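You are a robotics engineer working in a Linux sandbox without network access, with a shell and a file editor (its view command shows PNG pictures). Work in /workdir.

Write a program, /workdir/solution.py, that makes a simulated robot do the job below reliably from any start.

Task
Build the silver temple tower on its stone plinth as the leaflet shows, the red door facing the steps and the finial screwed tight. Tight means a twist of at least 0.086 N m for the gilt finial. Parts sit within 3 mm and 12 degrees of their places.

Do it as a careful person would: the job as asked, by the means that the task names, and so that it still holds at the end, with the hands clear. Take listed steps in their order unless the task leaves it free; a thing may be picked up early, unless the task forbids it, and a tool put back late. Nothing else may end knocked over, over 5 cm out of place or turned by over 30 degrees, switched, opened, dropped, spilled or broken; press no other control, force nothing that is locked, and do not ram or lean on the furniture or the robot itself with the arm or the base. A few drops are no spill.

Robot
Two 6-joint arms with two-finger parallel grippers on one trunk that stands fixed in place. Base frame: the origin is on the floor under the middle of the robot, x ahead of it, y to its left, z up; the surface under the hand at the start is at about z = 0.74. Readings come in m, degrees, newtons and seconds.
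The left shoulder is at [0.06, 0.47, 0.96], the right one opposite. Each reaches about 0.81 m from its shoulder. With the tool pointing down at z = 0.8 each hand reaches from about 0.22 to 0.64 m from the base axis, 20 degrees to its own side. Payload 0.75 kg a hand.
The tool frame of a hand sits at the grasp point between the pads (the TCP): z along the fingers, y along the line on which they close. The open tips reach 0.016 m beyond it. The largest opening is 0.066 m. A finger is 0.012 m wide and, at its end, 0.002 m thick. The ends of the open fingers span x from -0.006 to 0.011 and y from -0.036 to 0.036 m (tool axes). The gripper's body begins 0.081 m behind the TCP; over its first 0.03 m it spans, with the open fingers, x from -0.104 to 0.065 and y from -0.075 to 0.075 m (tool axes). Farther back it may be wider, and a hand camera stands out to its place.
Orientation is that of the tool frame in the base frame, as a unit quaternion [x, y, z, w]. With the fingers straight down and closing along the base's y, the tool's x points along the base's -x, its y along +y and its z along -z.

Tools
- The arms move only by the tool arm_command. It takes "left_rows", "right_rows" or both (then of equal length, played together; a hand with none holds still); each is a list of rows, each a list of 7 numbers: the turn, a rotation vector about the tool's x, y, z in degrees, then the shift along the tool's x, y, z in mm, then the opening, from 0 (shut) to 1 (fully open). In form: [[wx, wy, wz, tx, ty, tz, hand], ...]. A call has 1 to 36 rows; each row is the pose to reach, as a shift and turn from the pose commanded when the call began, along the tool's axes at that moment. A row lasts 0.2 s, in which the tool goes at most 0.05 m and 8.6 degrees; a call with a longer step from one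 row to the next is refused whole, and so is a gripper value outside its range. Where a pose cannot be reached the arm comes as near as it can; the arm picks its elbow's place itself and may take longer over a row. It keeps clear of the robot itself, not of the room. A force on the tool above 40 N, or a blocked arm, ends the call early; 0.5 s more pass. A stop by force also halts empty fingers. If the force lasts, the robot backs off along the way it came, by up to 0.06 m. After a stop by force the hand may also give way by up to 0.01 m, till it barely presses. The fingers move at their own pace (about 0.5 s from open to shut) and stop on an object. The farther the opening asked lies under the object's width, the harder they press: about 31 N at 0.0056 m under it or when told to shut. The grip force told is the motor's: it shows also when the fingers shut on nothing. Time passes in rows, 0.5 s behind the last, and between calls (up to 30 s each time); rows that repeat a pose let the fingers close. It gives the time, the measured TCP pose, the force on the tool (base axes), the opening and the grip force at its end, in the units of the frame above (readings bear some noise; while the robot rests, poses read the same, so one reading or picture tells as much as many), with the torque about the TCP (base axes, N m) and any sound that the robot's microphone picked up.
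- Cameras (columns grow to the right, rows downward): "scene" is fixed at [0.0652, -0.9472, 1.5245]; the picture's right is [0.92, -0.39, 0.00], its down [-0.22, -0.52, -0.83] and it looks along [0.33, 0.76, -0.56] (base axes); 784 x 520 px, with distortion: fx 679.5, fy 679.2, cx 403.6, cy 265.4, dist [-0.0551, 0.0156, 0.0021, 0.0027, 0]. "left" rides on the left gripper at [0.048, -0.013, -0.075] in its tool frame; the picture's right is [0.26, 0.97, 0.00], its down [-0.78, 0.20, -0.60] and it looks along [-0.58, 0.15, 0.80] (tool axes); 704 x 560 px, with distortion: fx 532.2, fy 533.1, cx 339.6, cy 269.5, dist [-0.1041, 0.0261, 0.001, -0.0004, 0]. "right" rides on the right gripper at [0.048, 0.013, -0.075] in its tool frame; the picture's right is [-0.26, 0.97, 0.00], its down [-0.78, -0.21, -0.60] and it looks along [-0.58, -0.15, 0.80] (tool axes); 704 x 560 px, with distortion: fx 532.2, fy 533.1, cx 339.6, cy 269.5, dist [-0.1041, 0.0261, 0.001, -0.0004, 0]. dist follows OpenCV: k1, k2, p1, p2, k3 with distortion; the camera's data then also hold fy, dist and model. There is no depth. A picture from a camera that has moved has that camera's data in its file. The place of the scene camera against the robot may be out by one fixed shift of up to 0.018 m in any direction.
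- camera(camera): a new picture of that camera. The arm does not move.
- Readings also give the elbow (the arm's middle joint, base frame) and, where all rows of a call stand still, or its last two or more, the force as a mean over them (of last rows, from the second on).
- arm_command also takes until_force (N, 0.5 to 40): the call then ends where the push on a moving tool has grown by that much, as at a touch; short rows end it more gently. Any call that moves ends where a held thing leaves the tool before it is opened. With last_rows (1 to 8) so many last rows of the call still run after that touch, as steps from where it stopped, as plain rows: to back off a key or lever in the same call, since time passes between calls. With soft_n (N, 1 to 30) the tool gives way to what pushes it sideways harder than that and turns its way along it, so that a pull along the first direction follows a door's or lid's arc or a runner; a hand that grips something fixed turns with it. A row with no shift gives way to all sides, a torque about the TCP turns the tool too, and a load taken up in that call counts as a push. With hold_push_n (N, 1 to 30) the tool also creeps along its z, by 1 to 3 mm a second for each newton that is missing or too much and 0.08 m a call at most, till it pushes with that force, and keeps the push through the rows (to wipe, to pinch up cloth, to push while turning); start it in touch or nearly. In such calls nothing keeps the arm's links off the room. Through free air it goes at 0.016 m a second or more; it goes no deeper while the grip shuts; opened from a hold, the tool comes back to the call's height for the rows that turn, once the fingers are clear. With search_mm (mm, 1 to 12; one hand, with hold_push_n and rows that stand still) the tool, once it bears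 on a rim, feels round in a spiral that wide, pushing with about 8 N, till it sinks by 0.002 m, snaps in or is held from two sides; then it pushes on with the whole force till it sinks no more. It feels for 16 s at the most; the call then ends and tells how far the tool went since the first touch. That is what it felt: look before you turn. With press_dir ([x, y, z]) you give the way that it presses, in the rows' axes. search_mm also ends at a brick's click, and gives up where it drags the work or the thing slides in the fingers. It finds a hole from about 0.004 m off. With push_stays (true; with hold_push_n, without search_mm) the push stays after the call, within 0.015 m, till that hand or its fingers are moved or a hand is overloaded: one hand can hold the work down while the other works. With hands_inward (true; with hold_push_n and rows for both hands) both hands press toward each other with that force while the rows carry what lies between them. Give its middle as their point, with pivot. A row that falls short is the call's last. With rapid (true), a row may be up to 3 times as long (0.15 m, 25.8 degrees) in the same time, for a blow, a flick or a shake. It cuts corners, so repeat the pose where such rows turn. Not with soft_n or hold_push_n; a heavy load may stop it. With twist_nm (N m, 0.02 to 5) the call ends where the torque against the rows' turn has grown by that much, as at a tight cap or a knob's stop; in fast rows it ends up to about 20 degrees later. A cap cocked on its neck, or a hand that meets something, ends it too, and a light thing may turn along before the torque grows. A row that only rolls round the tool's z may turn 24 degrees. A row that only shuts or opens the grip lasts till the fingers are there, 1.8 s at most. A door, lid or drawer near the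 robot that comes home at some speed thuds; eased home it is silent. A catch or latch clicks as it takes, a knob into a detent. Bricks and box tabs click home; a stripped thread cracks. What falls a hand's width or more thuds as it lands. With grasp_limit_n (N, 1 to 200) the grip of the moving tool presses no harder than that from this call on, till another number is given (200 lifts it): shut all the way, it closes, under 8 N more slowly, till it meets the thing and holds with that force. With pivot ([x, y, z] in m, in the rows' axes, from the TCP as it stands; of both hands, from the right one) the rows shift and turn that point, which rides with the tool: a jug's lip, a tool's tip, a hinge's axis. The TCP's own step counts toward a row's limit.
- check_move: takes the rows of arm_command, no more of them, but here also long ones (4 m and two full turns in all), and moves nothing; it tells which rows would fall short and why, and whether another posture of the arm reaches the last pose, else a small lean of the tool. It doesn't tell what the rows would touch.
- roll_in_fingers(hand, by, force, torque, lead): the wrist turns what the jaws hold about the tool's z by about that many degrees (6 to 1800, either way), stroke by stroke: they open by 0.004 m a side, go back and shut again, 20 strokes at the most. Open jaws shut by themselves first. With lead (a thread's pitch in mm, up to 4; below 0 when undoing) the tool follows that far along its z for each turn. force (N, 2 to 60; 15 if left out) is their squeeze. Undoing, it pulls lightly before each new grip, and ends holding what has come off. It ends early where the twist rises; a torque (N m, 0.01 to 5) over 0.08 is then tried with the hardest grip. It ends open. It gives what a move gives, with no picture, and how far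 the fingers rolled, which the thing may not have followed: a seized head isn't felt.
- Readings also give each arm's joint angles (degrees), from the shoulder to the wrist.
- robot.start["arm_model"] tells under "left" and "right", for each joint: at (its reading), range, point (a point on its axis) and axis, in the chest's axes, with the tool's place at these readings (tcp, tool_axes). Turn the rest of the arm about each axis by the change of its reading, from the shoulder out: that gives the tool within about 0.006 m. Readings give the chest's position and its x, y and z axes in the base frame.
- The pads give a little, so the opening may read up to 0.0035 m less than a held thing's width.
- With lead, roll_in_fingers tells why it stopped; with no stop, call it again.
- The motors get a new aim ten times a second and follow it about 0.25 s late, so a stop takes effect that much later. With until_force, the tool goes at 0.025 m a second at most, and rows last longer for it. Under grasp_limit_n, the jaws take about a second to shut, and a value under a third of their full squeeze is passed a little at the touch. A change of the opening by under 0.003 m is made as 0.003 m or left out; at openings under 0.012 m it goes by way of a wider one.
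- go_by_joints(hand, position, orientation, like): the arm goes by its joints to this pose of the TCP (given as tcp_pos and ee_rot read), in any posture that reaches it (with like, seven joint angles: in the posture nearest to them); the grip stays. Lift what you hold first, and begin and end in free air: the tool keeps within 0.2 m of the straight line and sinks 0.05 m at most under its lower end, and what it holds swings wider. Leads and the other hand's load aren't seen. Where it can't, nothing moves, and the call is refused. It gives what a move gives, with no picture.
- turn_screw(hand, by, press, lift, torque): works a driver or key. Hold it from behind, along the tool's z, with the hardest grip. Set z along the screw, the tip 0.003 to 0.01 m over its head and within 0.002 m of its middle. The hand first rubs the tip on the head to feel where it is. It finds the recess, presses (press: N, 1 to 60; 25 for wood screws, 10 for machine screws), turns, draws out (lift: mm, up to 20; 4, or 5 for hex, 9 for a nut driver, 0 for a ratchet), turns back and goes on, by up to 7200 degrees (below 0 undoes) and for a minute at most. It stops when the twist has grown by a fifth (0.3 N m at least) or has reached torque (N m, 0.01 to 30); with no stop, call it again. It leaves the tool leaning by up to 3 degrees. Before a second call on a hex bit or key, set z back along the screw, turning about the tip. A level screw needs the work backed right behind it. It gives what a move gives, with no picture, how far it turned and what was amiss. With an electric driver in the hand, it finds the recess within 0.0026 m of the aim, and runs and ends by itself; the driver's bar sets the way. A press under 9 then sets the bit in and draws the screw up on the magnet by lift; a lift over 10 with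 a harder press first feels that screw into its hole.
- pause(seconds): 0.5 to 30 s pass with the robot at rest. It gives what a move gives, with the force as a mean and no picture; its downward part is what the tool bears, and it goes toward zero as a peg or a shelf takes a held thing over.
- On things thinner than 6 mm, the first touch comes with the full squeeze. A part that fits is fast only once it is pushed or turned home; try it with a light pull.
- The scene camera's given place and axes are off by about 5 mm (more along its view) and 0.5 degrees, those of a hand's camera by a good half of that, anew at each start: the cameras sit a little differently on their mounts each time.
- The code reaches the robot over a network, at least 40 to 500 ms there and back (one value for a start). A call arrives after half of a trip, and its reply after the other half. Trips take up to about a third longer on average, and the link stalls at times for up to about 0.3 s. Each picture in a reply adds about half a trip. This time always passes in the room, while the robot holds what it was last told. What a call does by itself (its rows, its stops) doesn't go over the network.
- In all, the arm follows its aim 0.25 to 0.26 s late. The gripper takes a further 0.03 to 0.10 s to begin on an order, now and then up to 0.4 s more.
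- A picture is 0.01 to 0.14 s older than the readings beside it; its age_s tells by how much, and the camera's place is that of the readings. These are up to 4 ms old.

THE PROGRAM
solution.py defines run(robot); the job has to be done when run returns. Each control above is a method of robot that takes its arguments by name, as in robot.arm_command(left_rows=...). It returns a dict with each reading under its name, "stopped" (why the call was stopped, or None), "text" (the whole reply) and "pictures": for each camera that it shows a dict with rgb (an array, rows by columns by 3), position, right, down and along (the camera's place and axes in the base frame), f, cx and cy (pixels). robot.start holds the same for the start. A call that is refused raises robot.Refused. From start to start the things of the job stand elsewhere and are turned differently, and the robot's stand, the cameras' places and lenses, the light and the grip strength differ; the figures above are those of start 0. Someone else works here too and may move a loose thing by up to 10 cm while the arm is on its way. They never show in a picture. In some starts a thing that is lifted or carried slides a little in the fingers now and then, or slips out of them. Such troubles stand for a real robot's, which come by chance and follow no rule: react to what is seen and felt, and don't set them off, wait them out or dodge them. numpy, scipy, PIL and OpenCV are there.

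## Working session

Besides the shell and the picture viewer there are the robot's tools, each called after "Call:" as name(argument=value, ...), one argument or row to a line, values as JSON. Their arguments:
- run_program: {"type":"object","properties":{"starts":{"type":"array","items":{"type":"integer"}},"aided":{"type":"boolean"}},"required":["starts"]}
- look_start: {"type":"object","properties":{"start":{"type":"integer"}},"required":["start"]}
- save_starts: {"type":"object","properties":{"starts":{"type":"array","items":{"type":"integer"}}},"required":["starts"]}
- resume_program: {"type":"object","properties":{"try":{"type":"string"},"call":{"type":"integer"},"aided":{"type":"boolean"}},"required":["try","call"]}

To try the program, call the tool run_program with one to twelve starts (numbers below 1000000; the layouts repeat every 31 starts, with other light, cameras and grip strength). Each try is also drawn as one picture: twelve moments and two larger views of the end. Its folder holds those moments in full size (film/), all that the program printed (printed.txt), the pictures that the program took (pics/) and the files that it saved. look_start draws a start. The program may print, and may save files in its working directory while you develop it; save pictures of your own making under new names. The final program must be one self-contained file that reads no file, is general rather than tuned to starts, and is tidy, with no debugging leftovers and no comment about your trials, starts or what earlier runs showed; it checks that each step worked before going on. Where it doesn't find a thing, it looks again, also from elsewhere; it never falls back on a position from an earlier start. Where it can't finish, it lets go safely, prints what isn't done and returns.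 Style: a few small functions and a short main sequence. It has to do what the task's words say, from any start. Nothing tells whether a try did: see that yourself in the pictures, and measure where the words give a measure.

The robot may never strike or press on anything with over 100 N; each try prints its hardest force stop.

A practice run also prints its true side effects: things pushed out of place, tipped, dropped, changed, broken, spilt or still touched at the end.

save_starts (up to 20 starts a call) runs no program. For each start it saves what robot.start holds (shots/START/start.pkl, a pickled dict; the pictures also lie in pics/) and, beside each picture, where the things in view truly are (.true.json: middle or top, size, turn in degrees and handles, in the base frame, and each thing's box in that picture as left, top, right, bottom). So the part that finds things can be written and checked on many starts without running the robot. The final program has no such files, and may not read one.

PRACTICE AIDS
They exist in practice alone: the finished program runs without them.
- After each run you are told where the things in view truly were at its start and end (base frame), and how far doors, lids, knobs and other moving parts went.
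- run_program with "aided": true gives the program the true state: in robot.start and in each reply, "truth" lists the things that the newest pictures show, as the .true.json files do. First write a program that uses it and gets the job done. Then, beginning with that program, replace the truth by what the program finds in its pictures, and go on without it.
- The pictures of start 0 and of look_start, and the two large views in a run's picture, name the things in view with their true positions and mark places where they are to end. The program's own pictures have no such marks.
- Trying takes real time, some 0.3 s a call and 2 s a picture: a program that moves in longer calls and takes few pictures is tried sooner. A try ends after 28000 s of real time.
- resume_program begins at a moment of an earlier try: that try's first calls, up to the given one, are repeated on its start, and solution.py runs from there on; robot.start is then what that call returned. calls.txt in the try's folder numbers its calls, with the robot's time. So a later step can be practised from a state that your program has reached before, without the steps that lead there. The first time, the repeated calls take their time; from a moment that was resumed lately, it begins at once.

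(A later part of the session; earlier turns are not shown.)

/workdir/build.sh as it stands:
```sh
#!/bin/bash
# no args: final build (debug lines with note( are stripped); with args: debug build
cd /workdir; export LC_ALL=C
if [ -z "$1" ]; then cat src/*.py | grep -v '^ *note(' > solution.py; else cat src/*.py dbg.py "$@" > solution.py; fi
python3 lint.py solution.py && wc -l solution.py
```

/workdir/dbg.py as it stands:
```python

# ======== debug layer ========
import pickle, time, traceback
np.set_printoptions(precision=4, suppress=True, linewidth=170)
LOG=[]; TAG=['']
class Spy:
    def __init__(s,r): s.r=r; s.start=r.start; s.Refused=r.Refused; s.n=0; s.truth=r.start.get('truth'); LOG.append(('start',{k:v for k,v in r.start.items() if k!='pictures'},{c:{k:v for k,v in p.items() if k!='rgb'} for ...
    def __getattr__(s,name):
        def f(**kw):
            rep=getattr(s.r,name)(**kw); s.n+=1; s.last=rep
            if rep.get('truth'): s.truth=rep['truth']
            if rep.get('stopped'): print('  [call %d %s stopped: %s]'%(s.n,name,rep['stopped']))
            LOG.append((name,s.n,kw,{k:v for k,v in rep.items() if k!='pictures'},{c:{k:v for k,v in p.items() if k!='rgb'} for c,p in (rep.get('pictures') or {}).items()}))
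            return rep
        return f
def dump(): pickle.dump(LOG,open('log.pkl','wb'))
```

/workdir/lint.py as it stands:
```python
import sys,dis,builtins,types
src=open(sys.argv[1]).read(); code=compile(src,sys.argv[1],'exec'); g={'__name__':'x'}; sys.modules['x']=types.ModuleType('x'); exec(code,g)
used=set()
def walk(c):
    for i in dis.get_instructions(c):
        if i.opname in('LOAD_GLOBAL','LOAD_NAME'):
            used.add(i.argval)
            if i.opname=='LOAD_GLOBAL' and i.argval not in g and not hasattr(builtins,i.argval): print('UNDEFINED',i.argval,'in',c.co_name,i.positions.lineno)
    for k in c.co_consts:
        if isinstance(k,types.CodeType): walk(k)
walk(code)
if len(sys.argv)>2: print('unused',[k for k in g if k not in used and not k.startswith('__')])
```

```bash
cd /workdir && cat src/j_tower.py src/k_finial.py src/l_plinth.py src/z_main.py
```

```text
# ---------------------------------------------------------------- threading parts onto the rod

def tool_over(arm, goal, height, x=0.0, y=0.0):
    """Tool pose that has the held part over its goal, with its foot at this height over the table."""
    return shift(x, y, TABLE + height - goal[2, 3]) @ goal @ inv(arm.held.pose)


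def foot_height(arm):
    return (arm.tool() @ arm.held.pose)[2, 3] - TABLE


def sight_rod(bench, arm, goal):
    """Finds the rod's tip from two sides with the part in hand, and gives the goal as it then lies."""
    view = check_hold(arm)
    room = cv2.erode(view.open, np.ones((31, 31)), borderValue=0)
    tip = carry(bench.plinth, [UP * STUD.height, UP * 0.2])
    offsets = (spin(2, np.arange(0, 360, 20))[:, None, :2, 0] * np.c_[0.025:0.1:0.01]).reshape(-1, 2)
    tools = tool_over(arm, goal, ABOVE, *offsets.T)
    joints = arm.joints_for(tools)
    shown = sample(room, view.project(carry(arm.tool(view.joints) @ inv(tools), tip))).min(1) > 0.9
    costs = norm(offsets, axis=1) + 0.006 * np.clip(7 - leeway(joints), 0, 7)
    pairs = list(itertools.combinations(np.flatnonzero(shown & Heights(bench).clear(arm, joints, arm.opening)), 2))
    if not pairs:
        raise Mishap("the rod cannot be seen past the part")
    first, second = offsets[list(min(pairs, key=lambda pair: (
        costs[list(pair)].sum() / norm(offsets[pair[0]] - offsets[pair[1]]) ** 0.6)))]
    bench.travel(arm, arm.joints_for(tool_over(arm, goal, ABOVE)))
    views = []
    for offset in (first, second):
        arm.glide(tool_over(arm, goal, ABOVE, *offset), 0.02)
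        views.append(check_hold(arm))
    end = STUD.on(CAP, 0.205) if arm.held.shape is FINIAL else STUD.on(ROD, bench.level())
    pose, quality = end.fit(views, bench.plinth, [0.001, 0.001, 0, 0, 0, 0], 5)
    note('rod', first.round(3), second.round(3), ((pose - bench.plinth)[:2, 3] * 1e3).round(1), round(quality, 2))
    if quality < FAINT:
        raise Mishap("the rod is not where it should be")
    goal, bench.plinth = pose @ inv(bench.plinth) @ goal, pose
    return goal


def dab(arm, goal, ledge, radii):
    """Dabs at growing distances round the goal until the part sinks past the ledge; gives the goal that did it."""
    offsets = [(0, 0)] + [spin(2, turn + 30 * k)[:2, 0] * radius
                          for k, radius in enumerate(radii) for turn in (0, 180, 60, 240, 120, 300)]
    for offset in offsets:
        trial = shift(*offset) @ goal
        arm.glide(tool_over(arm, trial, ledge + 0.004))
        arm.settle(tool_over(arm, trial, ledge + 0.004), tries=10)
        note('over', round(ledge, 3), (between(shift(z=TABLE + ledge + 0.004 - goal[2, 3]) @ trial, arm.tool() @ arm.held.pose) * [1e3, 1e3, 1e3, 1, 1, 1]).round(1))
        for depth in (0.008, 0.012):
            arm.dip(foot_height(arm) - ledge + depth)
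            note('sink', round(ledge - 0.008, 3), (between(shift(z=TABLE + ledge - 0.008 - goal[2, 3]) @ trial, arm.tool() @ arm.held.pose) * [1e3, 1e3, 1e3, 1, 1, 1]).round(1))
            if foot_height(arm) < ledge - 0.005:
                return trial
        arm.glide(tool_over(arm, trial, ledge + 0.004))
    raise Mishap(f"the {arm.held.shape.name} does not go onto the rod")


def lower(arm, goal, level):
    """Slides the threaded part down the rod, with one more push wherever it lags."""
    for height in np.linspace(0.2, level - 0.001, int((0.21 - level) / 0.035) + 2)[1:]:
        arm.glide(tool_over(arm, goal, height), 0.008)
        if foot_height(arm) > height + 0.003:
            arm.glide(tool_over(arm, goal, height - 0.005))
        note('lower', round(height, 3), (between(shift(z=TABLE + height - goal[2, 3]) @ goal, arm.tool() @ arm.held.pose) * [1e3, 1e3, 1e3, 1, 1, 1]).round(1))
        if foot_height(arm) > height + 0.008:
            raise Mishap(f"the {arm.held.shape.name} sticks on the rod")


def thread(bench, arm, goal):
    """Leads the held part over the stud and the rod's shoulder, and down onto the tower."""
    goal = sight_rod(bench, arm, goal)
    arm.glide(tool_over(arm, goal, ABOVE - 0.005), 0.02)
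    arm.settle(tool_over(arm, goal, ABOVE - 0.005), 0.001)
    check_hold(arm)
    before, goal = arm.held.pose, dab(arm, goal, STUD.height, (0.0014, 0.0024, 0.003))
    check_hold(arm)
    if norm(between(before, arm.held.pose) / [0.003, 0.003, 0.006, 6, 6, 6]) > 1:
        raise Mishap(f"the {arm.held.shape.name} has been pushed back in the fingers")
    arm.held.pose = before
    if arm.held.shape is not FINIAL:
        lower(arm, dab(arm, goal, ROD.height, (0.0008, 0.0016)), bench.level())
    let_go(arm, ABOVE + 0.015 - bench.level())
    if not sits(bench, [inspect(bench)]):
        raise Mishap(f"the {bench.todo[0].name} is not to be seen on the tower")
    bench.todo = bench.todo[1:]


def inspect(bench):
    """Looks at the tower from above and aside, takes the plinth's pose anew, and gives the view."""
    eyes = carry(bench.plinth @ spin(2, np.arange(15, 360, 30)), [[0.12, 0, 0.37], [0.17, 0, 0.34]])
    eyes = eyes[np.argsort([min(norm(arm.tool()[:3, 3] - eye) for arm in bench.arms) for eye in eyes[:, 0]])]
    view = look_at(bench, bench.plinth[:3, 3] + UP * bench.level() * 0.6, np.vstack([eyes[:, 0], eyes[:, 1]]))
    bench.plinth = refit(SLAB, view, bench.plinth)
    return view


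# ---------------------------------------------------------------- screwing the finial tight

def wrist_over(arm, point, height, roll):
    """Joints that have the hand upright over the point, its wrist rolled by this much against the thread's sense."""
    joints = arm.joints_for(shift(*point[:2], TABLE + height) @ pointing(0, 0))
    return np.r_[joints[:5], -roll * SENSE[arm.side][5]]


def grip_finial(bench, arm):
    """Rolls the open hand back, sighting the finial from two sides on the way, and grips it low down."""
    pose, views = bench.plinth @ shift(z=bench.level() + 0.002), []
    arm.set_grip(AJAR)
    for roll in (0, STROKE / 2):
        arm.roll(wrist_over(arm, pose[:, 3], GRIP_HEIGHT, roll), 23)
        views.append(arm.look())
    pose, quality = FINIAL.fit(views, pose, [0.001, 0.001, 0.001, 0, 0, 0], 3)
    note('finial on stud', (between(bench.plinth @ shift(z=bench.level()), pose) * 1e3)[:3].round(1), round(quality, 2), (arm.tool()[:3, 3] - pose[:3, 3]).round(4))
    if quality < FAINT:
        raise Mishap("the finial is not on the stud")
    bench.plinth[:2, 3] = pose[:2, 3]
    for height in GRIP_HEIGHT + np.array([0, 0.0005, 0.001, 0.002]):
        arm.settle(arm.tool(wrist_over(arm, pose[:, 3], height, STROKE / 2)), 0.0006, 5)
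        if arm.tool()[2, 3] > TABLE + GRIP_HEIGHT - 0.0015:
            break
    arm.set_grip(0)
    check_grip(arm, FINIAL)


def stroke(bench, arm, friction):
    """Turns the finial on, in short steps once it bears on the crown block; tells whether it has got tight."""
    roll, twists = STROKE / 2, [0] * 8
    while roll > -STROKE / 2 and min(twists[-8:]) < BEARING:
        roll = max(roll - (40 if twists[-1] < BEARING and roll < STROKE / 2 else 12), -STROKE / 2)
        twists.append(arm.roll(wrist_over(arm, bench.plinth[:, 3], GRIP_HEIGHT - 0.003, roll), 10.5) - friction)
        check_grip(arm, FINIAL)
        if np.mean(twists[-2:]) > 1.45 * TIGHT or np.mean(twists[-6:]) > 1.2 * TIGHT:
            note('tight', np.round(twists[8:], 2), round(arm.tool()[2, 3] - TABLE, 4))
            return True
    note('turned', np.round(twists[8:], 2), round(arm.tool()[2, 3] - TABLE, 4))
    return False


def tighten(bench):
    """Measures the friction of the empty wrist, then screws the finial down stroke by stroke."""
    rod = bench.plinth[:, 3]
    arm = max(bench.arms, key=lambda arm: leeway(wrist_over(arm, rod, GRIP_HEIGHT, 0)))
    bench.travel(arm, wrist_over(arm, rod, GRIP_HEIGHT + 0.04, 0))
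    arm.glide(arm.tool(wrist_over(arm, rod, GRIP_HEIGHT, 0)))
    friction = np.mean([arm.roll(wrist_over(arm, rod, GRIP_HEIGHT, -roll), 10.5) for roll in range(15, 100, 15)])
    note('friction', round(friction, 3))
    for _ in range(14):
        grip_finial(bench, arm)
        if stroke(bench, arm, friction):
            bench.tight = True
            return
    raise Mishap("the finial does not get tight")


# ---------------------------------------------------------------- bringing the plinth within reach

def shoulder_gap(bench, points):
    return np.min([norm(points[..., :2] - arm.shoulder[:2, 3], axis=-1) for arm in bench.arms], 0)


def sweep_gap(bench, step, points):
    """How far the points lie from the area that the plinth sweeps in this step."""
    corners = footprint(bench.plinth)[:, :2]
    outline = cv2.convexHull(np.vstack([corners, corners + step]).astype(np.float32))
    return np.array([-cv2.pointPolygonTest(outline, point[:2], True) for point in points])


def in_the_way(bench, step):
    gaps = sweep_gap(bench, step, [thing.middle() for thing in bench.things])
    return [thing for thing, gap in zip(bench.things, gaps) if gap < thing.shape.half * 1.4 + 0.012 and step.any()]


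def cut_off(bench, step, ways):
    """How many things could be taken in none of their ways once the whole tower stands where this step leads."""
    future = copy.copy(bench)
    future.plinth, future.todo = shift(*step) @ bench.plinth, [FINIAL]
    heights, moved = Heights(future, *bench.things), in_the_way(bench, step)
    return sum(not any(takeable(heights, thing, [move]) for move in moves)
               for thing, moves in ways.items() if moves and thing not in moved)


def rod_grips(bench, heights, step):
    way = shift(*np.linspace(0, step, 5).T) @ bench.plinth
    for skew, tilt, turn, arm in itertools.product((0, 8, -8), (45, 50, 40, 36), (0, 90, 180, 270), bench.arms):
        hand = shift(z=0.065) @ pointing(turn + skew, tilt) @ shift(z=-0.006)
        if heights.ease(arm, way @ hand, 0.04, ABOVE - 0.05).all():
            yield Move(arm, hand, 0.04)


def plan_slide(bench):
    """The shortest free slide after which a hand can stand upright over the rod and no part is cut off."""
    steps = np.mgrid[-16:17, -16:17].reshape(2, -1).T * 0.0125
    ends, heights = shift(*steps.T) @ bench.plinth, Heights(bench, *bench.things, tower=False)
    near = shoulder_gap(bench, ends[..., 3]) < REACH - 0.01 * steps.any(1)
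    free = heights.under(carry(ends, footprint(np.eye(4))), 0.01).max(1) < TABLE + TRACE / 2
    steps = steps[near & (free | ~steps.any(1))]
    plans, ways = [], {thing: grasps(bench, heights, thing) for thing in bench.things}
    for step in sorted(steps, key=lambda step: norm(step) + 0.04 * len(in_the_way(bench, step))):
        move = next(rod_grips(bench, heights, step), None) if step.any() else None
        if move or not step.any():
            plans.append((cut_off(bench, step, ways), step, move))
            if plans[-1][0] == 0 or len(plans) > 60:
                break
    if not plans:
        raise Mishap("the plinth cannot be brought within reach")
    return min(plans, key=lambda plan: plan[0])[1:]


def slide_plinth(bench):
    """Clears the way, takes the rod low down and slides the plinth along the table."""
    step, move = plan_slide(bench)
    bench.placed = move is None
    if bench.placed:
        return
    note('slide', step.round(2), move.arm.side, [thing.shape.name for thing in in_the_way(bench, step)])
    for thing in in_the_way(bench, step)[:1]:
        margin = thing.shape.half * 1.4 + 0.035
        return carry_out(bench, thing, aside(bench, thing, lambda poses: (
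            (sweep_gap(bench, step, poses[..., 3]) > margin) & (shoulder_gap(bench, poses[..., 3]) < 0.6))))
    arm, lift = move.arm, shift(z=ABOVE - 0.05)
    bench.travel(arm, arm.joints_for(lift @ bench.plinth @ move.hand))
    grasp = refit(SLAB, arm.look(), bench.plinth) @ move.hand
    arm.set_grip(0.04)
    arm.settle(lift @ grasp, 0.001, 3)
    arm.glide(grasp)
    arm.settle(grasp, 0.001, 3)
    arm.set_grip(0)
    check_grip(arm, ROD)
    end = shift(*step) @ grasp
    arm.glide(end, 0.006)
    arm.glide(shift(*(end - arm.tool())[:2, 3]) @ end, 0.006)
    note('slid', (between(shift(*step) @ grasp, arm.tool()) * [1e3, 1e3, 1e3, 1, 1, 1]).round(1))
    pose = arm.tool() @ inv(move.hand)
    bench.plinth = standing(*carry(pose, [UP * 0.065])[0, :2], yaw_of(pose))
    arm.follow([arm.joints])
    arm.set_grip(0.04)
    arm.glide(lift @ bench.plinth @ move.hand, 0.02)
    arm.set_grip(WIDEST)
    inspect(bench)
    bench.placed = shoulder_gap(bench, bench.plinth[:3, 3]) < REACH


# ---------------------------------------------------------------- the job

def carry_out(bench, thing, move):
    note('MOVE', thing.shape.name, move.arm.side, 'tilt', round(np.degrees(np.arcsin(np.clip((thing.pose @ move.hand)[2, 0], -1, 1)))), int(move.askew), thing.middle().round(3), '->', move.goal[:3, 3].round(3))
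    pick(bench, thing, move)
    if norm((move.goal - bench.plinth)[:2, 3]) < 0.01:
        thread(bench, move.arm, move.goal)
    else:
        set_down(bench, move.arm, move.goal)
        if move.askew or (thing.pose[2, 2] < 0.7 and thing.shape is not FINIAL):
            bench.things[-1].sure = bench.surveyed = False


def next_part(bench):
    """Takes the part whose turn it is one move farther."""
    things = [thing for thing in bench.things if thing.shape is bench.todo[0]]
    if not things:
        raise Mishap(f"the {bench.todo[0].name} is not to be seen")
    thing = min(things, key=lambda thing: norm(thing.middle() - bench.plinth[:3, 3]))
    if thing.shape is SHRINE and thing.pose[2, 2] > 0.7 and not (thing.door_known or find_door(bench, thing)):
        move = aside(bench, thing, lambda poses: shoulder_gap(bench, poses[..., 3]) < 0.45)
    else:
        move = toward_rod(bench, thing)
    carry_out(bench, thing, move)


def put_back(bench, arm):
    """Leaves a held part on the rod if it is threaded already, or else near where it was taken from."""
    x, y, z = (inv(bench.plinth) @ arm.tool() @ arm.held.pose)[:3, 3]
    if np.hypot(x, y) < 0.005 and z < ROD.height - 0.005:
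        return arm.glide(shift(z=bench.level() + 0.001 - z) @ arm.tool(), 0.008)
    arm.glide(shift(z=ABOVE + 0.01 - z if np.hypot(x, y) < 0.08 else 0.02) @ arm.tool())
    heights, move = Heights(bench), Move(arm, inv(arm.held.pose), min(arm.opening + 0.016, WIDEST))
    spots = free_poses(heights, Thing(arm.held.shape, arm.origin))
    set_down(bench, arm, next(toward(heights, [move], spots), replace(move, goal=arm.origin)).goal)


def free_hands(bench):
    """After a mishap, gets the hands empty and up from the table; everything is then looked over again."""
    for arm in bench.arms:
        arm.anchor()
        if arm.held and arm.opening > 0.004:
            put_back(bench, arm)
        arm.held = None
        arm.set_grip(min(max(arm.opening + 0.014, AJAR), WIDEST))
        tool = arm.tool(arm.goal)
        rise = bench.summit() + TABLE + 0.04 - tool[2, 3]
        if rise > 0:
            near = norm((tool - bench.plinth)[:2, 3]) < 0.04
            arm.glide(lifted(tool, arm.grip, rise if near else min(rise, HOVER)), 0.02)
        arm.set_grip(WIDEST)
    bench.todo = bench.todo or [FINIAL]
    bench.upset = bench.surveyed = False


def advance(bench):
    if bench.upset:
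        free_hands(bench)
    elif not bench.surveyed:
        survey(bench)
    elif not bench.placed and bench.level() < 0.05:
        slide_plinth(bench)
    elif bench.todo:
        next_part(bench)
    else:
        tighten(bench)


def begin(bench):
    for arm in bench.arms:
        arm.glide(shift(z=max(1.09 - arm.tool()[2, 3], 0.001)) @ arm.tool(), 0.03)
    for arm in bench.arms:
        arm.anchor()
        arm.follow([REST])


def work(bench):
    """Advances the job step by step; after a mishap it starts afresh from what is then to be seen."""
    for _ in range(150):
        try:
            advance(bench)
        except (Mishap, bench.robot.Refused) as mishap:
            print(f"Trying again, as {mishap}.")
            bench.upset = True
            bench.mishaps.append(len(bench.todo))
        if bench.tight or bench.retries() > 6:
            return


def withdraw(bench):
    try:
        free_hands(bench)
        bench.travel(bench.arms[0], REST)
    except (Mishap, bench.robot.Refused) as mishap:
        print(f"The arms are not back at rest, as {mishap}.")


def run(robot):
    bench = Bench(robot)
    begin(bench)
    work(bench)
    undone = [f"the {shape.name} is not on the tower" for shape in bench.todo] + ["the finial is not tight"]
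    withdraw(bench)
    print("The tower is built and the finial is tight." if bench.tight else f"Not done: {', '.join(undone)}.")
```

```bash
cd /workdir && ./build.sh tdbg.py
```

```text
UNDEFINED resumed in run 1548
1551 solution.py
```

Call:
run_program(
  starts=[317,319,320,321,322,326,330,331,334,336,340,313],
  aided=true,
)

```text
start 317: the program ran to its end; ended at 2061 s after 1124 calls; force stops 0; side effects: none; picture: runs/032_start317/film.png
truly, at the start (base frame, m): stone plinth middle [0.476, -0.097, 0.851], turned -1.0 degrees; silver terrace middle [0.513, 0.071, 0.747], turned -72.0 degrees; silver shrine room middle [0.543, 0.21, 0.755], turned -45.0 degrees; widest silver roof middle [0.384, 0.312, 0.748], turned -118.0 degrees; gilt spacer middle [0.378, 0.037, 0.745], turned 119.0 degrees; wide silver roof middle [0.341, -0.181, 0.748], turned 97.0 degrees; gilt spacer middle [0.329, 0.152, 0.745], turned 124.0 degrees; medium silver roof middle [0.615, 0.003, 0.748], turned 162.0 degrees; gilt spacer middle [0.354, 0.095, 0.745], turned -2.0 degrees; narrow silver roof middle [0.593, -0.149, 0.748], turned -71.0 degrees; gilt spacer middle [0.437, 0.102, 0.745], turned -31.0 degrees; narrowest silver roof middle [0.429, 0.016, 0.748], turned 116.0 degrees; silver crown block middle [0.3, -0.103, 0.745], turned -139.0 degrees; gilt finial middle [0.391, 0.156, 0.749], turned 171.0 degrees; red polish stick middle [0.309, -0.37, 0.767], turned -100.0 degrees; yellow calico mop middle [0.375, -0.355, 0.748], turned -90.0 degrees
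truly, at the end (base frame, m): stone plinth middle [0.424, -0.137, 0.851], turned 0.0 degrees; silver terrace middle [0.424, -0.128, 0.775], turned 91.0 degrees; widest silver roof middle [0.425, -0.128, 0.82], turned -90.0 degrees; wide silver roof middle [0.425, -0.128, 0.848], turned -90.0 degrees; medium silver roof middle [0.425, -0.128, 0.876], turned 89.0 degrees; narrow silver roof middle [0.424, -0.128, 0.904], turned -92.0 degrees; narrowest silver roof middle [0.424, -0.128, 0.932], turned 86.0 degrees; silver crown block middle [0.424, -0.128, 0.946], turned 175.0 degrees; gilt finial middle [0.424, -0.128, 0.969], turned 130.0 degrees; blue polish stick middle [0.309, -0.434, 0.767], turned -93.0 degrees; tan polish stick middle [0.309, -0.498, 0.767], turned -86.0 degrees; red polish stick middle [0.309, -0.37, 0.767], turned -100.0 degrees; knurled steel nut middle [0.322, 0.49, 0.753], turned -90.0 degrees; green polish stick middle [0.309, -0.562, 0.767], turned -79.0 degrees; knurled steel nut middle [0.322, 0.545, 0.753], turned -90.0 degrees; white finishing mop middle [0.375, -0.425, 0.748], turned -90.0 degrees
172 Trying again, as the shrine room is not where it should be.
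1123 The tower is built and the finial is tight.

start 319: the program ran to its end; ended at 1684 s after 938 calls; force stops 0; side effects: none; picture: runs/032_start319/film.png
truly, at the start (base frame, m): stone plinth middle [0.352, 0.172, 0.851], turned 75.0 degrees; silver terrace middle [0.439, 0.043, 0.747], turned -99.0 degrees; silver shrine room middle [0.467, 0.198, 0.755], turned 5.0 degrees; widest silver roof middle [0.291, 0.3, 0.748], turned 28.0 degrees; gilt spacer middle [0.463, 0.123, 0.745], turned 157.0 degrees; wide silver roof middle [0.204, -0.114, 0.748], turned -4.0 degrees; gilt spacer middle [0.52, 0.03, 0.745], turned -87.0 degrees; medium silver roof middle [0.219, 0.084, 0.748], turned -6.0 degrees; gilt spacer middle [0.492, -0.089, 0.745], turned -125.0 degrees; narrow silver roof middle [0.257, -0.223, 0.748], turned -70.0 degrees; gilt spacer middle [0.296, 0.001, 0.745], turned 93.0 degrees; narrowest silver roof middle [0.371, -0.001, 0.748], turned 160.0 degrees; silver crown block middle [0.33, -0.083, 0.745], turned 104.0 degrees; gilt finial middle [0.217, 0.019, 0.749], turned 107.0 degrees; yellow calico mop middle [0.275, -0.355, 0.748], turned -90.0 degrees; red polish stick middle [0.209, -0.37, 0.767], turned -100.0 degrees
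truly, at the end (base frame, m): stone plinth middle [0.354, 0.172, 0.851], turned 75.0 degrees; silver terrace middle [0.345, 0.174, 0.775], turned -15.0 degrees; widest silver roof middle [0.345, 0.174, 0.82], turned 75.0 degrees; wide silver roof middle [0.345, 0.175, 0.848], turned -15.0 degrees; medium silver roof middle [0.345, 0.175, 0.876], turned 75.0 degrees; narrow silver roof middle [0.345, 0.174, 0.904], turned -16.0 degrees; narrowest silver roof middle [0.345, 0.174, 0.932], turned 163.0 degrees; silver crown block middle [0.345, 0.174, 0.946], turned 163.0 degrees; gilt finial middle [0.345, 0.175, 0.969], turned -160.0 degrees; blue polish stick middle [0.209, -0.434, 0.767], turned -93.0 degrees; tan polish stick middle [0.209, -0.498, 0.767], turned -86.0 degrees; red polish stick middle [0.209, -0.37, 0.767], turned -100.0 degrees; white finishing mop middle [0.275, -0.425, 0.748], turned -90.0 degrees; steel roller middle [0.41, 0.525, 0.765], turned -2.0 degrees; small brass gear middle [0.307, 0.495, 0.752], turned -90.0 degrees; knurled steel nut middle [0.222, 0.49, 0.753], turned -90.0 degrees
937 The tower is built and the finial is tight.

start 320: the program ran to its end; ended at 1606 s after 934 calls; force stops 1, the hardest at 40 N; side effects: none; picture: runs/032_start320/film.png
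truly, at the start (base frame, m): stone plinth middle [0.383, -0.073, 0.851], turned -179.0 degrees; silver terrace middle [0.544, -0.237, 0.747], turned -128.0 degrees; silver shrine room middle [0.25, 0.016, 0.755], turned -153.0 degrees; widest silver roof middle [0.583, 0.046, 0.748], turned 133.0 degrees; gilt spacer middle [0.346, 0.139, 0.745], turned 31.0 degrees; wide silver roof middle [0.242, -0.247, 0.748], turned 30.0 degrees; gilt spacer middle [0.482, 0.011, 0.745], turned 81.0 degrees; medium silver roof middle [0.518, 0.315, 0.748], turned 68.0 degrees; gilt spacer middle [0.393, -0.197, 0.745], turned 54.0 degrees; narrow silver roof middle [0.322, -0.203, 0.748], turned -142.0 degrees; gilt spacer middle [0.389, 0.294, 0.745], turned -140.0 degrees; narrowest silver roof middle [0.549, 0.123, 0.748], turned 73.0 degrees; silver crown block middle [0.29, 0.189, 0.745], turned -45.0 degrees; gilt finial middle [0.607, -0.105, 0.749], turned -35.0 degrees; yellow calico mop middle [0.325, -0.405, 0.748], turned -90.0 degrees; red polish stick middle [0.259, -0.42, 0.767], turned -100.0 degrees
truly, at the end (base frame, m): stone plinth middle [0.351, -0.048, 0.851], turned -174.0 degrees; silver terrace middle [0.352, -0.057, 0.775], turned -85.0 degrees; widest silver roof middle [0.352, -0.057, 0.82], turned 95.0 degrees; wide silver roof middle [0.352, -0.057, 0.848], turned -175.0 degrees; medium silver roof middle [0.352, -0.057, 0.876], turned -85.0 degrees; narrow silver roof middle [0.352, -0.057, 0.904], turned 94.0 degrees; narrowest silver roof middle [0.352, -0.057, 0.932], turned 3.0 degrees; silver crown block middle [0.352, -0.057, 0.946], turned 92.0 degrees; gilt finial middle [0.352, -0.057, 0.969], turned -33.0 degrees; red polish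 stick middle [0.259, -0.42, 0.767], turned -100.0 degrees; blue polish stick middle [0.259, -0.484, 0.767], turned -93.0 degrees; knurled steel nut middle [0.272, 0.44, 0.753], turned -90.0 degrees; knurled steel nut middle [0.272, 0.495, 0.753], turned -90.0 degrees; tan polish stick middle [0.259, -0.548, 0.767], turned -86.0 degrees; white finishing mop middle [0.325, -0.475, 0.748], turned -90.0 degrees; small brass gear middle [0.357, 0.445, 0.752], turned -90.0 degrees
654   [call 654 arm_command stopped: stopped in row 4 (right hand): the force on the tool passed its limit at 40 N (the readings are from after the stop); the commanded pose is now the measured one]
933 The tower is built and the finial is tight.

start 321: the program ran to its end; ended at 1829 s after 933 calls; force stops 0; side effects: none; picture: runs/032_start321/film.png
truly, at the start (base frame, m): stone plinth middle [0.591, 0.051, 0.851], turned 82.0 degrees; silver terrace middle [0.529, -0.114, 0.747], turned 64.0 degrees; silver shrine room middle [0.445, 0.06, 0.755], turned -61.0 degrees; widest silver roof middle [0.596, 0.276, 0.748], turned -36.0 degrees; gilt spacer middle [0.484, 0.354, 0.745], turned -155.0 degrees; wide silver roof middle [0.47, 0.221, 0.748], turned -42.0 degrees; gilt spacer middle [0.558, 0.417, 0.745], turned 146.0 degrees; medium silver roof middle [0.352, -0.025, 0.748], turned -86.0 degrees; gilt spacer middle [0.389, 0.111, 0.745], turned -134.0 degrees; narrow silver roof middle [0.451, -0.07, 0.748], turned 72.0 degrees; gilt spacer middle [0.337, 0.315, 0.745], turned -151.0 degrees; narrowest silver roof middle [0.466, 0.129, 0.748], turned 8.0 degrees; silver crown block middle [0.382, -0.14, 0.745], turned -52.0 degrees; gilt finial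 middle [0.416, 0.304, 0.749], turned -90.0 degrees; small brass gear middle [0.407, 0.545, 0.752], turned -90.0 degrees; steel roller middle [0.51, 0.575, 0.765], turned -2.0 degrees
truly, at the end (base frame, m): stone plinth middle [0.495, 0.163, 0.851], turned 81.0 degrees; silver terrace middle [0.487, 0.164, 0.775], turned 81.0 degrees; widest silver roof middle [0.486, 0.165, 0.82], turned -99.0 degrees; wide silver roof middle [0.486, 0.164, 0.848], turned 171.0 degrees; medium silver roof middle [0.486, 0.165, 0.876], turned -9.0 degrees; narrow silver roof middle [0.486, 0.164, 0.904], turned 79.0 degrees; narrowest silver roof middle [0.486, 0.165, 0.932], turned -102.0 degrees; silver crown block middle [0.486, 0.164, 0.946], turned -13.0 degrees; gilt finial middle [0.486, 0.164, 0.969], turned -134.0 degrees; knurled steel nut middle [0.322, 0.54, 0.753], turned -90.0 degrees; knurled steel nut middle [0.322, 0.595, 0.753], turned -90.0 degrees; small brass gear middle [0.407, 0.545, 0.752], turned -90.0 degrees; yellow calico mop middle [0.375, -0.305, 0.748], turned -90.0 degrees; knurled steel nut middle [0.322, 0.65, 0.753], turned -90.0 degrees; duster middle [0.516, -0.41, 0.758], its own corners [[0.601, -0.354, 0.744], [0.588, -0.432, 0.766], [0.424, -0.463, 0.744], [0.469, -0.332, 0.741]], 26% lying open; small brass gear middle [0.407, 0.62, 0.752], turned -90.0 degrees
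932 The tower is built and the finial is tight.

start 322: the program ran to its end; ended at 1416 s after 840 calls; force stops 0; side effects: none; picture: runs/032_start322/film.png
truly, at the start (base frame, m): stone plinth middle [0.472, 0.078, 0.851], turned -84.0 degrees; silver terrace middle [0.444, -0.08, 0.747], turned 29.0 degrees; silver shrine room middle [0.597, 0.243, 0.755], turned -152.0 degrees; widest silver roof middle [0.296, 0.441, 0.748], turned 99.0 degrees; gilt spacer middle [0.518, 0.197, 0.745], turned 175.0 degrees; wide silver roof middle [0.316, -0.145, 0.748], turned -128.0 degrees; gilt spacer middle [0.5, 0.272, 0.745], turned -166.0 degrees; medium silver roof middle [0.406, 0.195, 0.748], turned -137.0 degrees; gilt spacer middle [0.35, 0.0, 0.745], turned 66.0 degrees; narrow silver roof middle [0.293, 0.071, 0.748], turned 6.0 degrees; gilt spacer middle [0.32, 0.37, 0.745], turned -180.0 degrees; narrowest silver roof middle [0.251, 0.187, 0.748], turned 162.0 degrees; silver crown block middle [0.342, -0.065, 0.745], turned 171.0 degrees; gilt finial middle [0.349, 0.314, 0.749], turned 2.0 degrees; steel roller middle [0.46, 0.625, 0.765], turned -2.0 degrees; small brass gear middle [0.357, 0.595, 0.752], turned -90.0 degrees
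truly, at the end (base frame, m): stone plinth middle [0.408, 0.091, 0.851], turned -84.0 degrees; silver terrace middle [0.416, 0.091, 0.775], turned 6.0 degrees; widest silver roof middle [0.416, 0.091, 0.82], turned 5.0 degrees; wide silver roof middle [0.416, 0.091, 0.848], turned -85.0 degrees; medium silver roof middle [0.416, 0.091, 0.876], turned -85.0 degrees; narrow silver roof middle [0.417, 0.091, 0.904], turned -85.0 degrees; narrowest silver roof middle [0.416, 0.091, 0.932], turned -176.0 degrees; silver crown block middle [0.416, 0.091, 0.946], turned 3.0 degrees; gilt finial middle [0.417, 0.092, 0.969], turned 68.0 degrees; green polish stick middle [0.259, -0.462, 0.767], turned -79.0 degrees; tan polish stick middle [0.259, -0.398, 0.767], turned -86.0 degrees; purple rouge mop middle [0.325, -0.465, 0.748], turned -90.0 degrees; blue polish stick middle [0.259, -0.334, 0.767], turned -93.0 degrees; black bristle mop middle [0.325, -0.395, 0.748], turned -90.0 degrees; white finishing mop middle [0.325, -0.325, 0.748], turned -90.0 degrees; small brass gear middle [0.357, 0.595, 0.752], turned -90.0 degrees
839 The tower is built and the finial is tight.

start 326: the program ran to its end; ended at 2100 s after 1139 calls; force stops 0; side effects: none; picture: runs/032_start326/film.png
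truly, at the start (base frame, m): stone plinth middle [0.546, 0.041, 0.851], turned -136.0 degrees; silver terrace middle [0.528, -0.108, 0.747], turned 170.0 degrees; silver shrine room middle [0.425, -0.099, 0.755], turned -105.0 degrees; widest silver roof middle [0.651, 0.191, 0.748], turned 18.0 degrees; gilt spacer middle [0.342, 0.131, 0.745], turned -155.0 degrees; wide silver roof middle [0.417, 0.015, 0.748], turned -6.0 degrees; gilt spacer middle [0.63, -0.154, 0.745], turned -59.0 degrees; medium silver roof middle [0.36, -0.188, 0.748], turned 79.0 degrees; gilt spacer middle [0.399, -0.3, 0.745], turned -79.0 degrees; narrow silver roof middle [0.572, -0.21, 0.748], turned 88.0 degrees; narrowest silver roof middle [0.55, 0.158, 0.748], turned -99.0 degrees; silver crown block middle [0.437, 0.27, 0.745], turned 26.0 degrees; gilt finial middle [0.396, 0.104, 0.749], turned -149.0 degrees; red polish stick middle [0.309, -0.37, 0.767], turned -100.0 degrees; yellow calico mop middle [0.375, -0.355, 0.748], turned -90.0 degrees; white finishing mop middle [0.375, -0.425, 0.748], turned -90.0 degrees
truly, at the end (base frame, m): stone plinth middle [0.453, 0.156, 0.851], turned -147.0 degrees; silver terrace middle [0.458, 0.149, 0.775], turned -147.0 degrees; widest silver roof middle [0.458, 0.148, 0.82], turned 123.0 degrees; wide silver roof middle [0.458, 0.148, 0.848], turned 33.0 degrees; medium silver roof middle [0.458, 0.148, 0.876], turned -147.0 degrees; narrow silver roof middle [0.458, 0.148, 0.904], turned -148.0 degrees; narrowest silver roof middle [0.458, 0.148, 0.932], turned -59.0 degrees; silver crown block middle [0.458, 0.149, 0.946], turned -58.0 degrees; gilt finial middle [0.458, 0.148, 0.969], turned -7.0 degrees; knurled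 steel nut middle [0.322, 0.49, 0.753], turned -90.0 degrees; red polish stick middle [0.309, -0.37, 0.767], turned -100.0 degrees; knurled steel nut middle [0.322, 0.545, 0.753], turned -90.0 degrees; white finishing mop middle [0.375, -0.425, 0.748], turned -90.0 degrees; small brass gear middle [0.407, 0.495, 0.752], turned -90.0 degrees; knurled steel nut middle [0.322, 0.6, 0.753], turned -90.0 degrees; yellow calico mop middle [0.375, -0.355, 0.748], turned -90.0 degrees
49 Trying again, as the narrowest roof is not where it should be.
131   [call 131 arm_command stopped: stopped in row 19 (left hand): the held thing left the tool; the commanded pose is now the measured one]
131 Trying again, as stopped in row 19 (left hand): the held thing left the tool; the commanded pose is now the measured one.
233   [call 233 arm_command stopped: stopped in row 7 (left hand): the held thing left the tool; the commanded pose is now the measured one]
233 Trying again, as stopped in row 7 (left hand): the held thing left the tool; the commanded pose is now the measured one.
1138 The tower is built and the finial is tight.

start 330: the program ran to its end; ended at 1741 s after 955 calls; force stops 0; side effects: none; picture: runs/032_start330/film.png
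truly, at the start (base frame, m): stone plinth middle [0.283, 0.265, 0.851], turned 170.0 degrees; silver terrace middle [0.315, -0.292, 0.747], turned 6.0 degrees; silver shrine room middle [0.533, -0.057, 0.755], turned -37.0 degrees; widest silver roof middle [0.441, 0.272, 0.748], turned 16.0 degrees; gilt spacer middle [0.549, 0.207, 0.745], turned 15.0 degrees; wide silver roof middle [0.453, -0.099, 0.748], turned 12.0 degrees; gilt spacer middle [0.347, -0.054, 0.745], turned 167.0 degrees; medium silver roof middle [0.533, 0.043, 0.748], turned 141.0 degrees; gilt spacer middle [0.294, -0.134, 0.745], turned 108.0 degrees; narrow silver roof middle [0.566, -0.163, 0.748], turned 87.0 degrees; gilt spacer middle [0.469, 0.02, 0.745], turned -80.0 degrees; narrowest silver roof middle [0.492, -0.175, 0.748], turned -163.0 degrees; silver crown block middle [0.329, -0.204, 0.745], turned 66.0 degrees; gilt finial middle [0.592, 0.107, 0.749], turned -163.0 degrees; knurled steel nut middle [0.272, 0.39, 0.753], turned -90.0 degrees; small brass gear middle [0.357, 0.395, 0.752], turned -90.0 degrees
truly, at the end (base frame, m): stone plinth middle [0.283, 0.264, 0.851], turned 170.0 degrees; silver terrace middle [0.282, 0.255, 0.775], turned -100.0 degrees; widest silver roof middle [0.281, 0.256, 0.82], turned 170.0 degrees; wide silver roof middle [0.281, 0.255, 0.848], turned 170.0 degrees; medium silver roof middle [0.281, 0.255, 0.876], turned -100.0 degrees; narrow silver roof middle [0.281, 0.255, 0.904], turned 169.0 degrees; narrowest silver roof middle [0.281, 0.255, 0.932], turned -12.0 degrees; silver crown block middle [0.281, 0.255, 0.946], turned 167.0 degrees; gilt finial middle [0.281, 0.255, 0.969], turned -67.0 degrees; knurled steel nut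 middle [0.272, 0.445, 0.753], turned -90.0 degrees; knurled steel nut middle [0.272, 0.5, 0.753], turned -90.0 degrees; knurled steel nut middle [0.272, 0.39, 0.753], turned -90.0 degrees; small brass gear middle [0.357, 0.47, 0.752], turned -90.0 degrees; small brass gear middle [0.357, 0.395, 0.752], turned -90.0 degrees; yellow calico mop middle [0.325, -0.455, 0.748], turned -90.0 degrees; knurled steel nut middle [0.272, 0.555, 0.753], turned -90.0 degrees
313 Trying again, as the spacer is not between the pads, which are 0 mm apart.
954 The tower is built and the finial is tight.

start 331: the program ran to its end; ended at 1896 s after 938 calls; force stops 0; side effects: none; picture: runs/032_start331/film.png
truly, at the start (base frame, m): stone plinth middle [0.431, 0.021, 0.851], turned -76.0 degrees; silver terrace middle [0.493, -0.154, 0.747], turned -132.0 degrees; silver shrine room middle [0.308, 0.184, 0.755], turned 9.0 degrees; widest silver roof middle [0.267, 0.062, 0.748], turned -56.0 degrees; gilt spacer middle [0.552, 0.101, 0.745], turned -80.0 degrees; wide silver roof middle [0.589, -0.097, 0.748], turned 2.0 degrees; gilt spacer middle [0.238, 0.226, 0.745], turned -137.0 degrees; medium silver roof middle [0.551, 0.188, 0.748], turned 79.0 degrees; gilt spacer middle [0.261, -0.03, 0.745], turned 179.0 degrees; narrow silver roof middle [0.351, -0.145, 0.748], turned 176.0 degrees; gilt spacer middle [0.344, 0.12, 0.745], turned -144.0 degrees; narrowest silver roof middle [0.612, 0.015, 0.748], turned 178.0 degrees; silver crown block middle [0.409, -0.238, 0.745], turned -22.0 degrees; gilt finial middle [0.497, 0.281, 0.749], turned 99.0 degrees; yellow calico mop middle [0.325, -0.355, 0.748], turned -90.0 degrees; red polish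 stick middle [0.259, -0.37, 0.767], turned -100.0 degrees
truly, at the end (base frame, m): stone plinth middle [0.339, -0.044, 0.851], turned -77.0 degrees; silver terrace middle [0.348, -0.043, 0.775], turned -167.0 degrees; widest silver roof middle [0.347, -0.042, 0.82], turned 13.0 degrees; wide silver roof middle [0.347, -0.042, 0.848], turned 12.0 degrees; medium silver roof middle [0.348, -0.041, 0.876], turned 102.0 degrees; narrow silver roof middle [0.347, -0.042, 0.904], turned 102.0 degrees; narrowest silver roof middle [0.348, -0.042, 0.932], turned 100.0 degrees; silver crown block middle [0.347, -0.042, 0.946], turned -171.0 degrees; gilt finial middle [0.348, -0.042, 0.969], turned 64.0 degrees; blue polish stick middle [0.259, -0.434, 0.767], turned -93.0 degrees; tan polish stick middle [0.259, -0.498, 0.767], turned -86.0 degrees; red polish stick middle [0.259, -0.37, 0.767], turned -100.0 degrees; knurled steel nut middle [0.272, 0.49, 0.753], turned -90.0 degrees; white finishing mop middle [0.325, -0.425, 0.748], turned -90.0 degrees; green polish stick middle [0.259, -0.562, 0.767], turned -79.0 degrees; black bristle mop middle [0.325, -0.495, 0.748], turned -90.0 degrees
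937 The tower is built and the finial is tight.

start 334: the program ran to its end; ended at 1834 s after 1111 calls; force stops 0; side effects: none; picture: runs/032_start334/film.png
truly, at the start (base frame, m): stone plinth middle [0.34, 0.036, 0.851], turned -92.0 degrees; silver terrace middle [0.391, -0.1, 0.747], turned 19.0 degrees; silver shrine room middle [0.208, 0.34, 0.755], turned 4.0 degrees; widest silver roof middle [0.466, 0.183, 0.748], turned -14.0 degrees; gilt spacer middle [0.209, 0.141, 0.745], turned -26.0 degrees; wide silver roof middle [0.208, -0.237, 0.748], turned -112.0 degrees; gilt spacer middle [0.279, 0.178, 0.745], turned -102.0 degrees; medium silver roof middle [0.202, 0.083, 0.748], turned 3.0 degrees; gilt spacer middle [0.515, -0.035, 0.745], turned -37.0 degrees; narrow silver roof middle [0.394, -0.18, 0.748], turned 147.0 degrees; gilt spacer middle [0.185, -0.089, 0.745], turned -169.0 degrees; narrowest silver roof middle [0.463, 0.003, 0.748], turned -36.0 degrees; silver crown block middle [0.251, -0.129, 0.745], turned -162.0 degrees; gilt finial middle [0.458, 0.292, 0.749], turned -67.0 degrees; yellow calico mop middle [0.275, -0.305, 0.748], turned -90.0 degrees; red polish stick middle [0.209, -0.32, 0.767], turned -100.0 degrees
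truly, at the end (base frame, m): stone plinth middle [0.378, 0.073, 0.851], turned -94.0 degrees; silver terrace middle [0.387, 0.073, 0.775], turned -4.0 degrees; widest silver roof middle [0.388, 0.073, 0.82], turned -94.0 degrees; wide silver roof middle [0.388, 0.073, 0.848], turned 176.0 degrees; medium silver roof middle [0.387, 0.072, 0.876], turned -4.0 degrees; narrow silver roof middle [0.387, 0.072, 0.904], turned 85.0 degrees; narrowest silver roof middle [0.387, 0.072, 0.932], turned -6.0 degrees; silver crown block middle [0.387, 0.072, 0.946], turned 83.0 degrees; gilt finial middle [0.387, 0.073, 0.969], turned 43.0 degrees; tan polish stick middle [0.209, -0.448, 0.767], turned -86.0 degrees; green polish stick middle [0.209, -0.512, 0.767], turned -79.0 degrees; blue polish stick middle [0.209, -0.384, 0.767], turned -93.0 degrees; black bristle mop middle [0.275, -0.445, 0.748], turned -90.0 degrees; duster middle [0.416, -0.411, 0.758], its own corners [[0.501, -0.354, 0.744], [0.488, -0.432, 0.766], [0.324, -0.463, 0.744], [0.369, -0.332, 0.741]], 26% lying open; purple rouge mop middle [0.275, -0.515, 0.748], turned -90.0 degrees; white finishing mop middle [0.275, -0.375, 0.748], turned -90.0 degrees
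220 Trying again, as the widest roof is not where it should be.
1110 The tower is built and the finial is tight.

start 336: the program ran to its end; ended at 1671 s after 931 calls; force stops 0; side effects: none; picture: runs/032_start336/film.png
truly, at the start (base frame, m): stone plinth middle [0.439, -0.02, 0.851], turned -2.0 degrees; silver terrace middle [0.557, -0.171, 0.747], turned 75.0 degrees; silver shrine room middle [0.303, -0.059, 0.755], turned 77.0 degrees; widest silver roof middle [0.295, 0.102, 0.748], turned -5.0 degrees; gilt spacer middle [0.588, 0.132, 0.745], turned 20.0 degrees; wide silver roof middle [0.317, -0.177, 0.748], turned 60.0 degrees; gilt spacer middle [0.569, 0.211, 0.745], turned 11.0 degrees; medium silver roof middle [0.378, 0.207, 0.748], turned -133.0 degrees; gilt spacer middle [0.408, -0.149, 0.745], turned -142.0 degrees; narrow silver roof middle [0.548, -0.077, 0.748], turned 21.0 degrees; gilt spacer middle [0.648, 0.238, 0.745], turned 169.0 degrees; narrowest silver roof middle [0.386, -0.231, 0.748], turned -70.0 degrees; silver crown block middle [0.599, -0.039, 0.745], turned -5.0 degrees; gilt finial middle [0.412, 0.288, 0.749], turned 16.0 degrees; red polish stick middle [0.309, -0.37, 0.767], turned -100.0 degrees; yellow calico mop middle [0.375, -0.355, 0.748], turned -90.0 degrees
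truly, at the end (base frame, m): stone plinth middle [0.402, 0.083, 0.851], turned -3.0 degrees; silver terrace middle [0.402, 0.092, 0.775], turned 86.0 degrees; widest silver roof middle [0.403, 0.091, 0.82], turned -94.0 degrees; wide silver roof middle [0.403, 0.092, 0.848], turned -4.0 degrees; medium silver roof middle [0.402, 0.092, 0.876], turned -93.0 degrees; narrow silver roof middle [0.403, 0.091, 0.904], turned 85.0 degrees; narrowest silver roof middle [0.403, 0.091, 0.932], turned 174.0 degrees; silver crown block middle [0.403, 0.091, 0.946], turned 82.0 degrees; gilt finial middle [0.403, 0.092, 0.969], turned 126.0 degrees; blue polish stick middle [0.309, -0.434, 0.767], turned -93.0 degrees; tan polish stick middle [0.309, -0.498, 0.767], turned -86.0 degrees; red polish stick middle [0.309, -0.37, 0.767], turned -100.0 degrees; knurled steel nut middle [0.322, 0.49, 0.753], turned -90.0 degrees; green polish stick middle [0.309, -0.562, 0.767], turned -79.0 degrees; knurled steel nut middle [0.322, 0.545, 0.753], turned -90.0 degrees; white finishing mop middle [0.375, -0.425, 0.748], turned -90.0 degrees
930 The tower is built and the finial is tight.

start 340: the program ran to its end; ended at 2730 s after 1609 calls; force stops 0; side effects: none; picture: runs/032_start340/film.png
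truly, at the start (base frame, m): stone plinth middle [0.502, 0.068, 0.851], turned 92.0 degrees; silver terrace middle [0.585, -0.041, 0.747], turned 104.0 degrees; silver shrine room middle [0.493, -0.09, 0.755], turned -11.0 degrees; widest silver roof middle [0.29, 0.084, 0.748], turned 97.0 degrees; gilt spacer middle [0.597, 0.071, 0.745], turned -31.0 degrees; wide silver roof middle [0.386, -0.185, 0.748], turned 127.0 degrees; gilt spacer middle [0.393, 0.303, 0.745], turned -122.0 degrees; medium silver roof middle [0.455, 0.215, 0.748], turned 2.0 degrees; gilt spacer middle [0.636, -0.149, 0.745], turned -114.0 degrees; narrow silver roof middle [0.369, 0.049, 0.748], turned -106.0 degrees; gilt spacer middle [0.652, 0.246, 0.745], turned 118.0 degrees; narrowest silver roof middle [0.324, 0.268, 0.748], turned 136.0 degrees; silver crown block middle [0.419, -0.123, 0.745], turned 5.0 degrees; gilt finial middle [0.41, -0.047, 0.749], turned 134.0 degrees; red polish stick middle [0.309, -0.32, 0.767], turned -100.0 degrees; yellow calico mop middle [0.375, -0.305, 0.748], turned -90.0 degrees
truly, at the end (base frame, m): stone plinth middle [0.41, 0.079, 0.851], turned 93.0 degrees; silver terrace middle [0.401, 0.079, 0.775], turned -178.0 degrees; widest silver roof middle [0.401, 0.078, 0.82], turned -178.0 degrees; wide silver roof middle [0.401, 0.079, 0.848], turned 2.0 degrees; medium silver roof middle [0.401, 0.078, 0.876], turned -88.0 degrees; narrow silver roof middle [0.401, 0.079, 0.904], turned 91.0 degrees; narrowest silver roof middle [0.401, 0.078, 0.932], turned -180.0 degrees; silver crown block middle [0.401, 0.078, 0.946], turned 0.0 degrees; gilt finial middle [0.401, 0.078, 0.969], turned -114.0 degrees; red polish stick middle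 [0.309, -0.32, 0.767], turned -100.0 degrees; knurled steel nut middle [0.322, 0.54, 0.753], turned -90.0 degrees; knurled steel nut middle [0.322, 0.595, 0.753], turned -90.0 degrees; small brass gear middle [0.407, 0.545, 0.752], turned -90.0 degrees; yellow calico mop middle [0.375, -0.305, 0.748], turned -90.0 degrees; duster middle [0.516, -0.41, 0.758], its own corners [[0.601, -0.354, 0.744], [0.588, -0.432, 0.766], [0.424, -0.463, 0.744], [0.469, -0.332, 0.741]], 26% lying open; knurled steel nut middle [0.322, 0.65, 0.753], turned -90.0 degrees
403 Trying again, as the spacer is not between the pads, which are 0 mm apart.
1083 Trying again, as the crown block has been pushed back in the fingers.
1227 Trying again, as the crown block has been pushed back in the fingers.
1608 The tower is built and the finial is tight.

start 313: the program ran to its end; ended at 2499 s after 1247 calls; force stops 0; side effects: none; picture: runs/032_start313/film.png
truly, at the start (base frame, m): stone plinth middle [0.502, -0.097, 0.851], turned 13.0 degrees; silver terrace middle [0.464, -0.265, 0.747], turned 123.0 degrees; silver shrine room middle [0.479, 0.105, 0.755], turned 30.0 degrees; widest silver roof middle [0.334, 0.132, 0.748], turned -88.0 degrees; gilt spacer middle [0.308, -0.054, 0.745], turned -89.0 degrees; wide silver roof middle [0.353, -0.329, 0.748], turned 121.0 degrees; gilt spacer middle [0.252, -0.022, 0.745], turned -122.0 degrees; medium silver roof middle [0.372, -0.176, 0.748], turned -124.0 degrees; gilt spacer middle [0.444, -0.385, 0.745], turned 165.0 degrees; narrow silver roof middle [0.257, -0.313, 0.748], turned 4.0 degrees; gilt spacer middle [0.397, 0.027, 0.745], turned -66.0 degrees; narrowest silver roof middle [0.313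, -0.422, 0.748], turned -22.0 degrees; silver crown block middle [0.263, 0.035, 0.745], turned -36.0 degrees; gilt finial middle [0.257, 0.122, 0.749], turned -134.0 degrees; leaflet middle [0.688, -0.14, 0.873], turned -89.0 degrees; knurled steel nut middle [0.272, 0.34, 0.753], turned -90.0 degrees
truly, at the end (base frame, m): stone plinth middle [0.446, -0.119, 0.851], turned 12.0 degrees; silver terrace middle [0.444, -0.11, 0.775], turned 102.0 degrees; widest silver roof middle [0.445, -0.11, 0.82], turned -78.0 degrees; wide silver roof middle [0.445, -0.11, 0.848], turned 102.0 degrees; medium silver roof middle [0.445, -0.11, 0.876], turned -168.0 degrees; gilt spacer middle [0.445, -0.11, 0.918], turned 100.0 degrees; narrow silver roof middle [0.445, -0.11, 0.904], turned -169.0 degrees; narrowest silver roof middle [0.445, -0.11, 0.932], turned 100.0 degrees; silver crown block middle [0.445, -0.11, 0.946], turned -82.0 degrees; gilt finial middle [0.444, -0.11, 0.969], turned 167.0 degrees; red polish stick middle [0.259, -0.52, 0.767], turned -100.0 degrees; knurled steel nut middle [0.272, 0.45, 0.753], turned -90.0 degrees; knurled steel nut middle [0.272, 0.395, 0.753], turned -90.0 degrees; knurled steel nut middle [0.272, 0.505, 0.753], turned -90.0 degrees; yellow calico mop middle [0.325, -0.505, 0.748], turned -90.0 degrees; large gear with handle middle [0.362, 0.53, 0.766], turned -15.0 degrees
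1246 The tower is built and the finial is tight.
```

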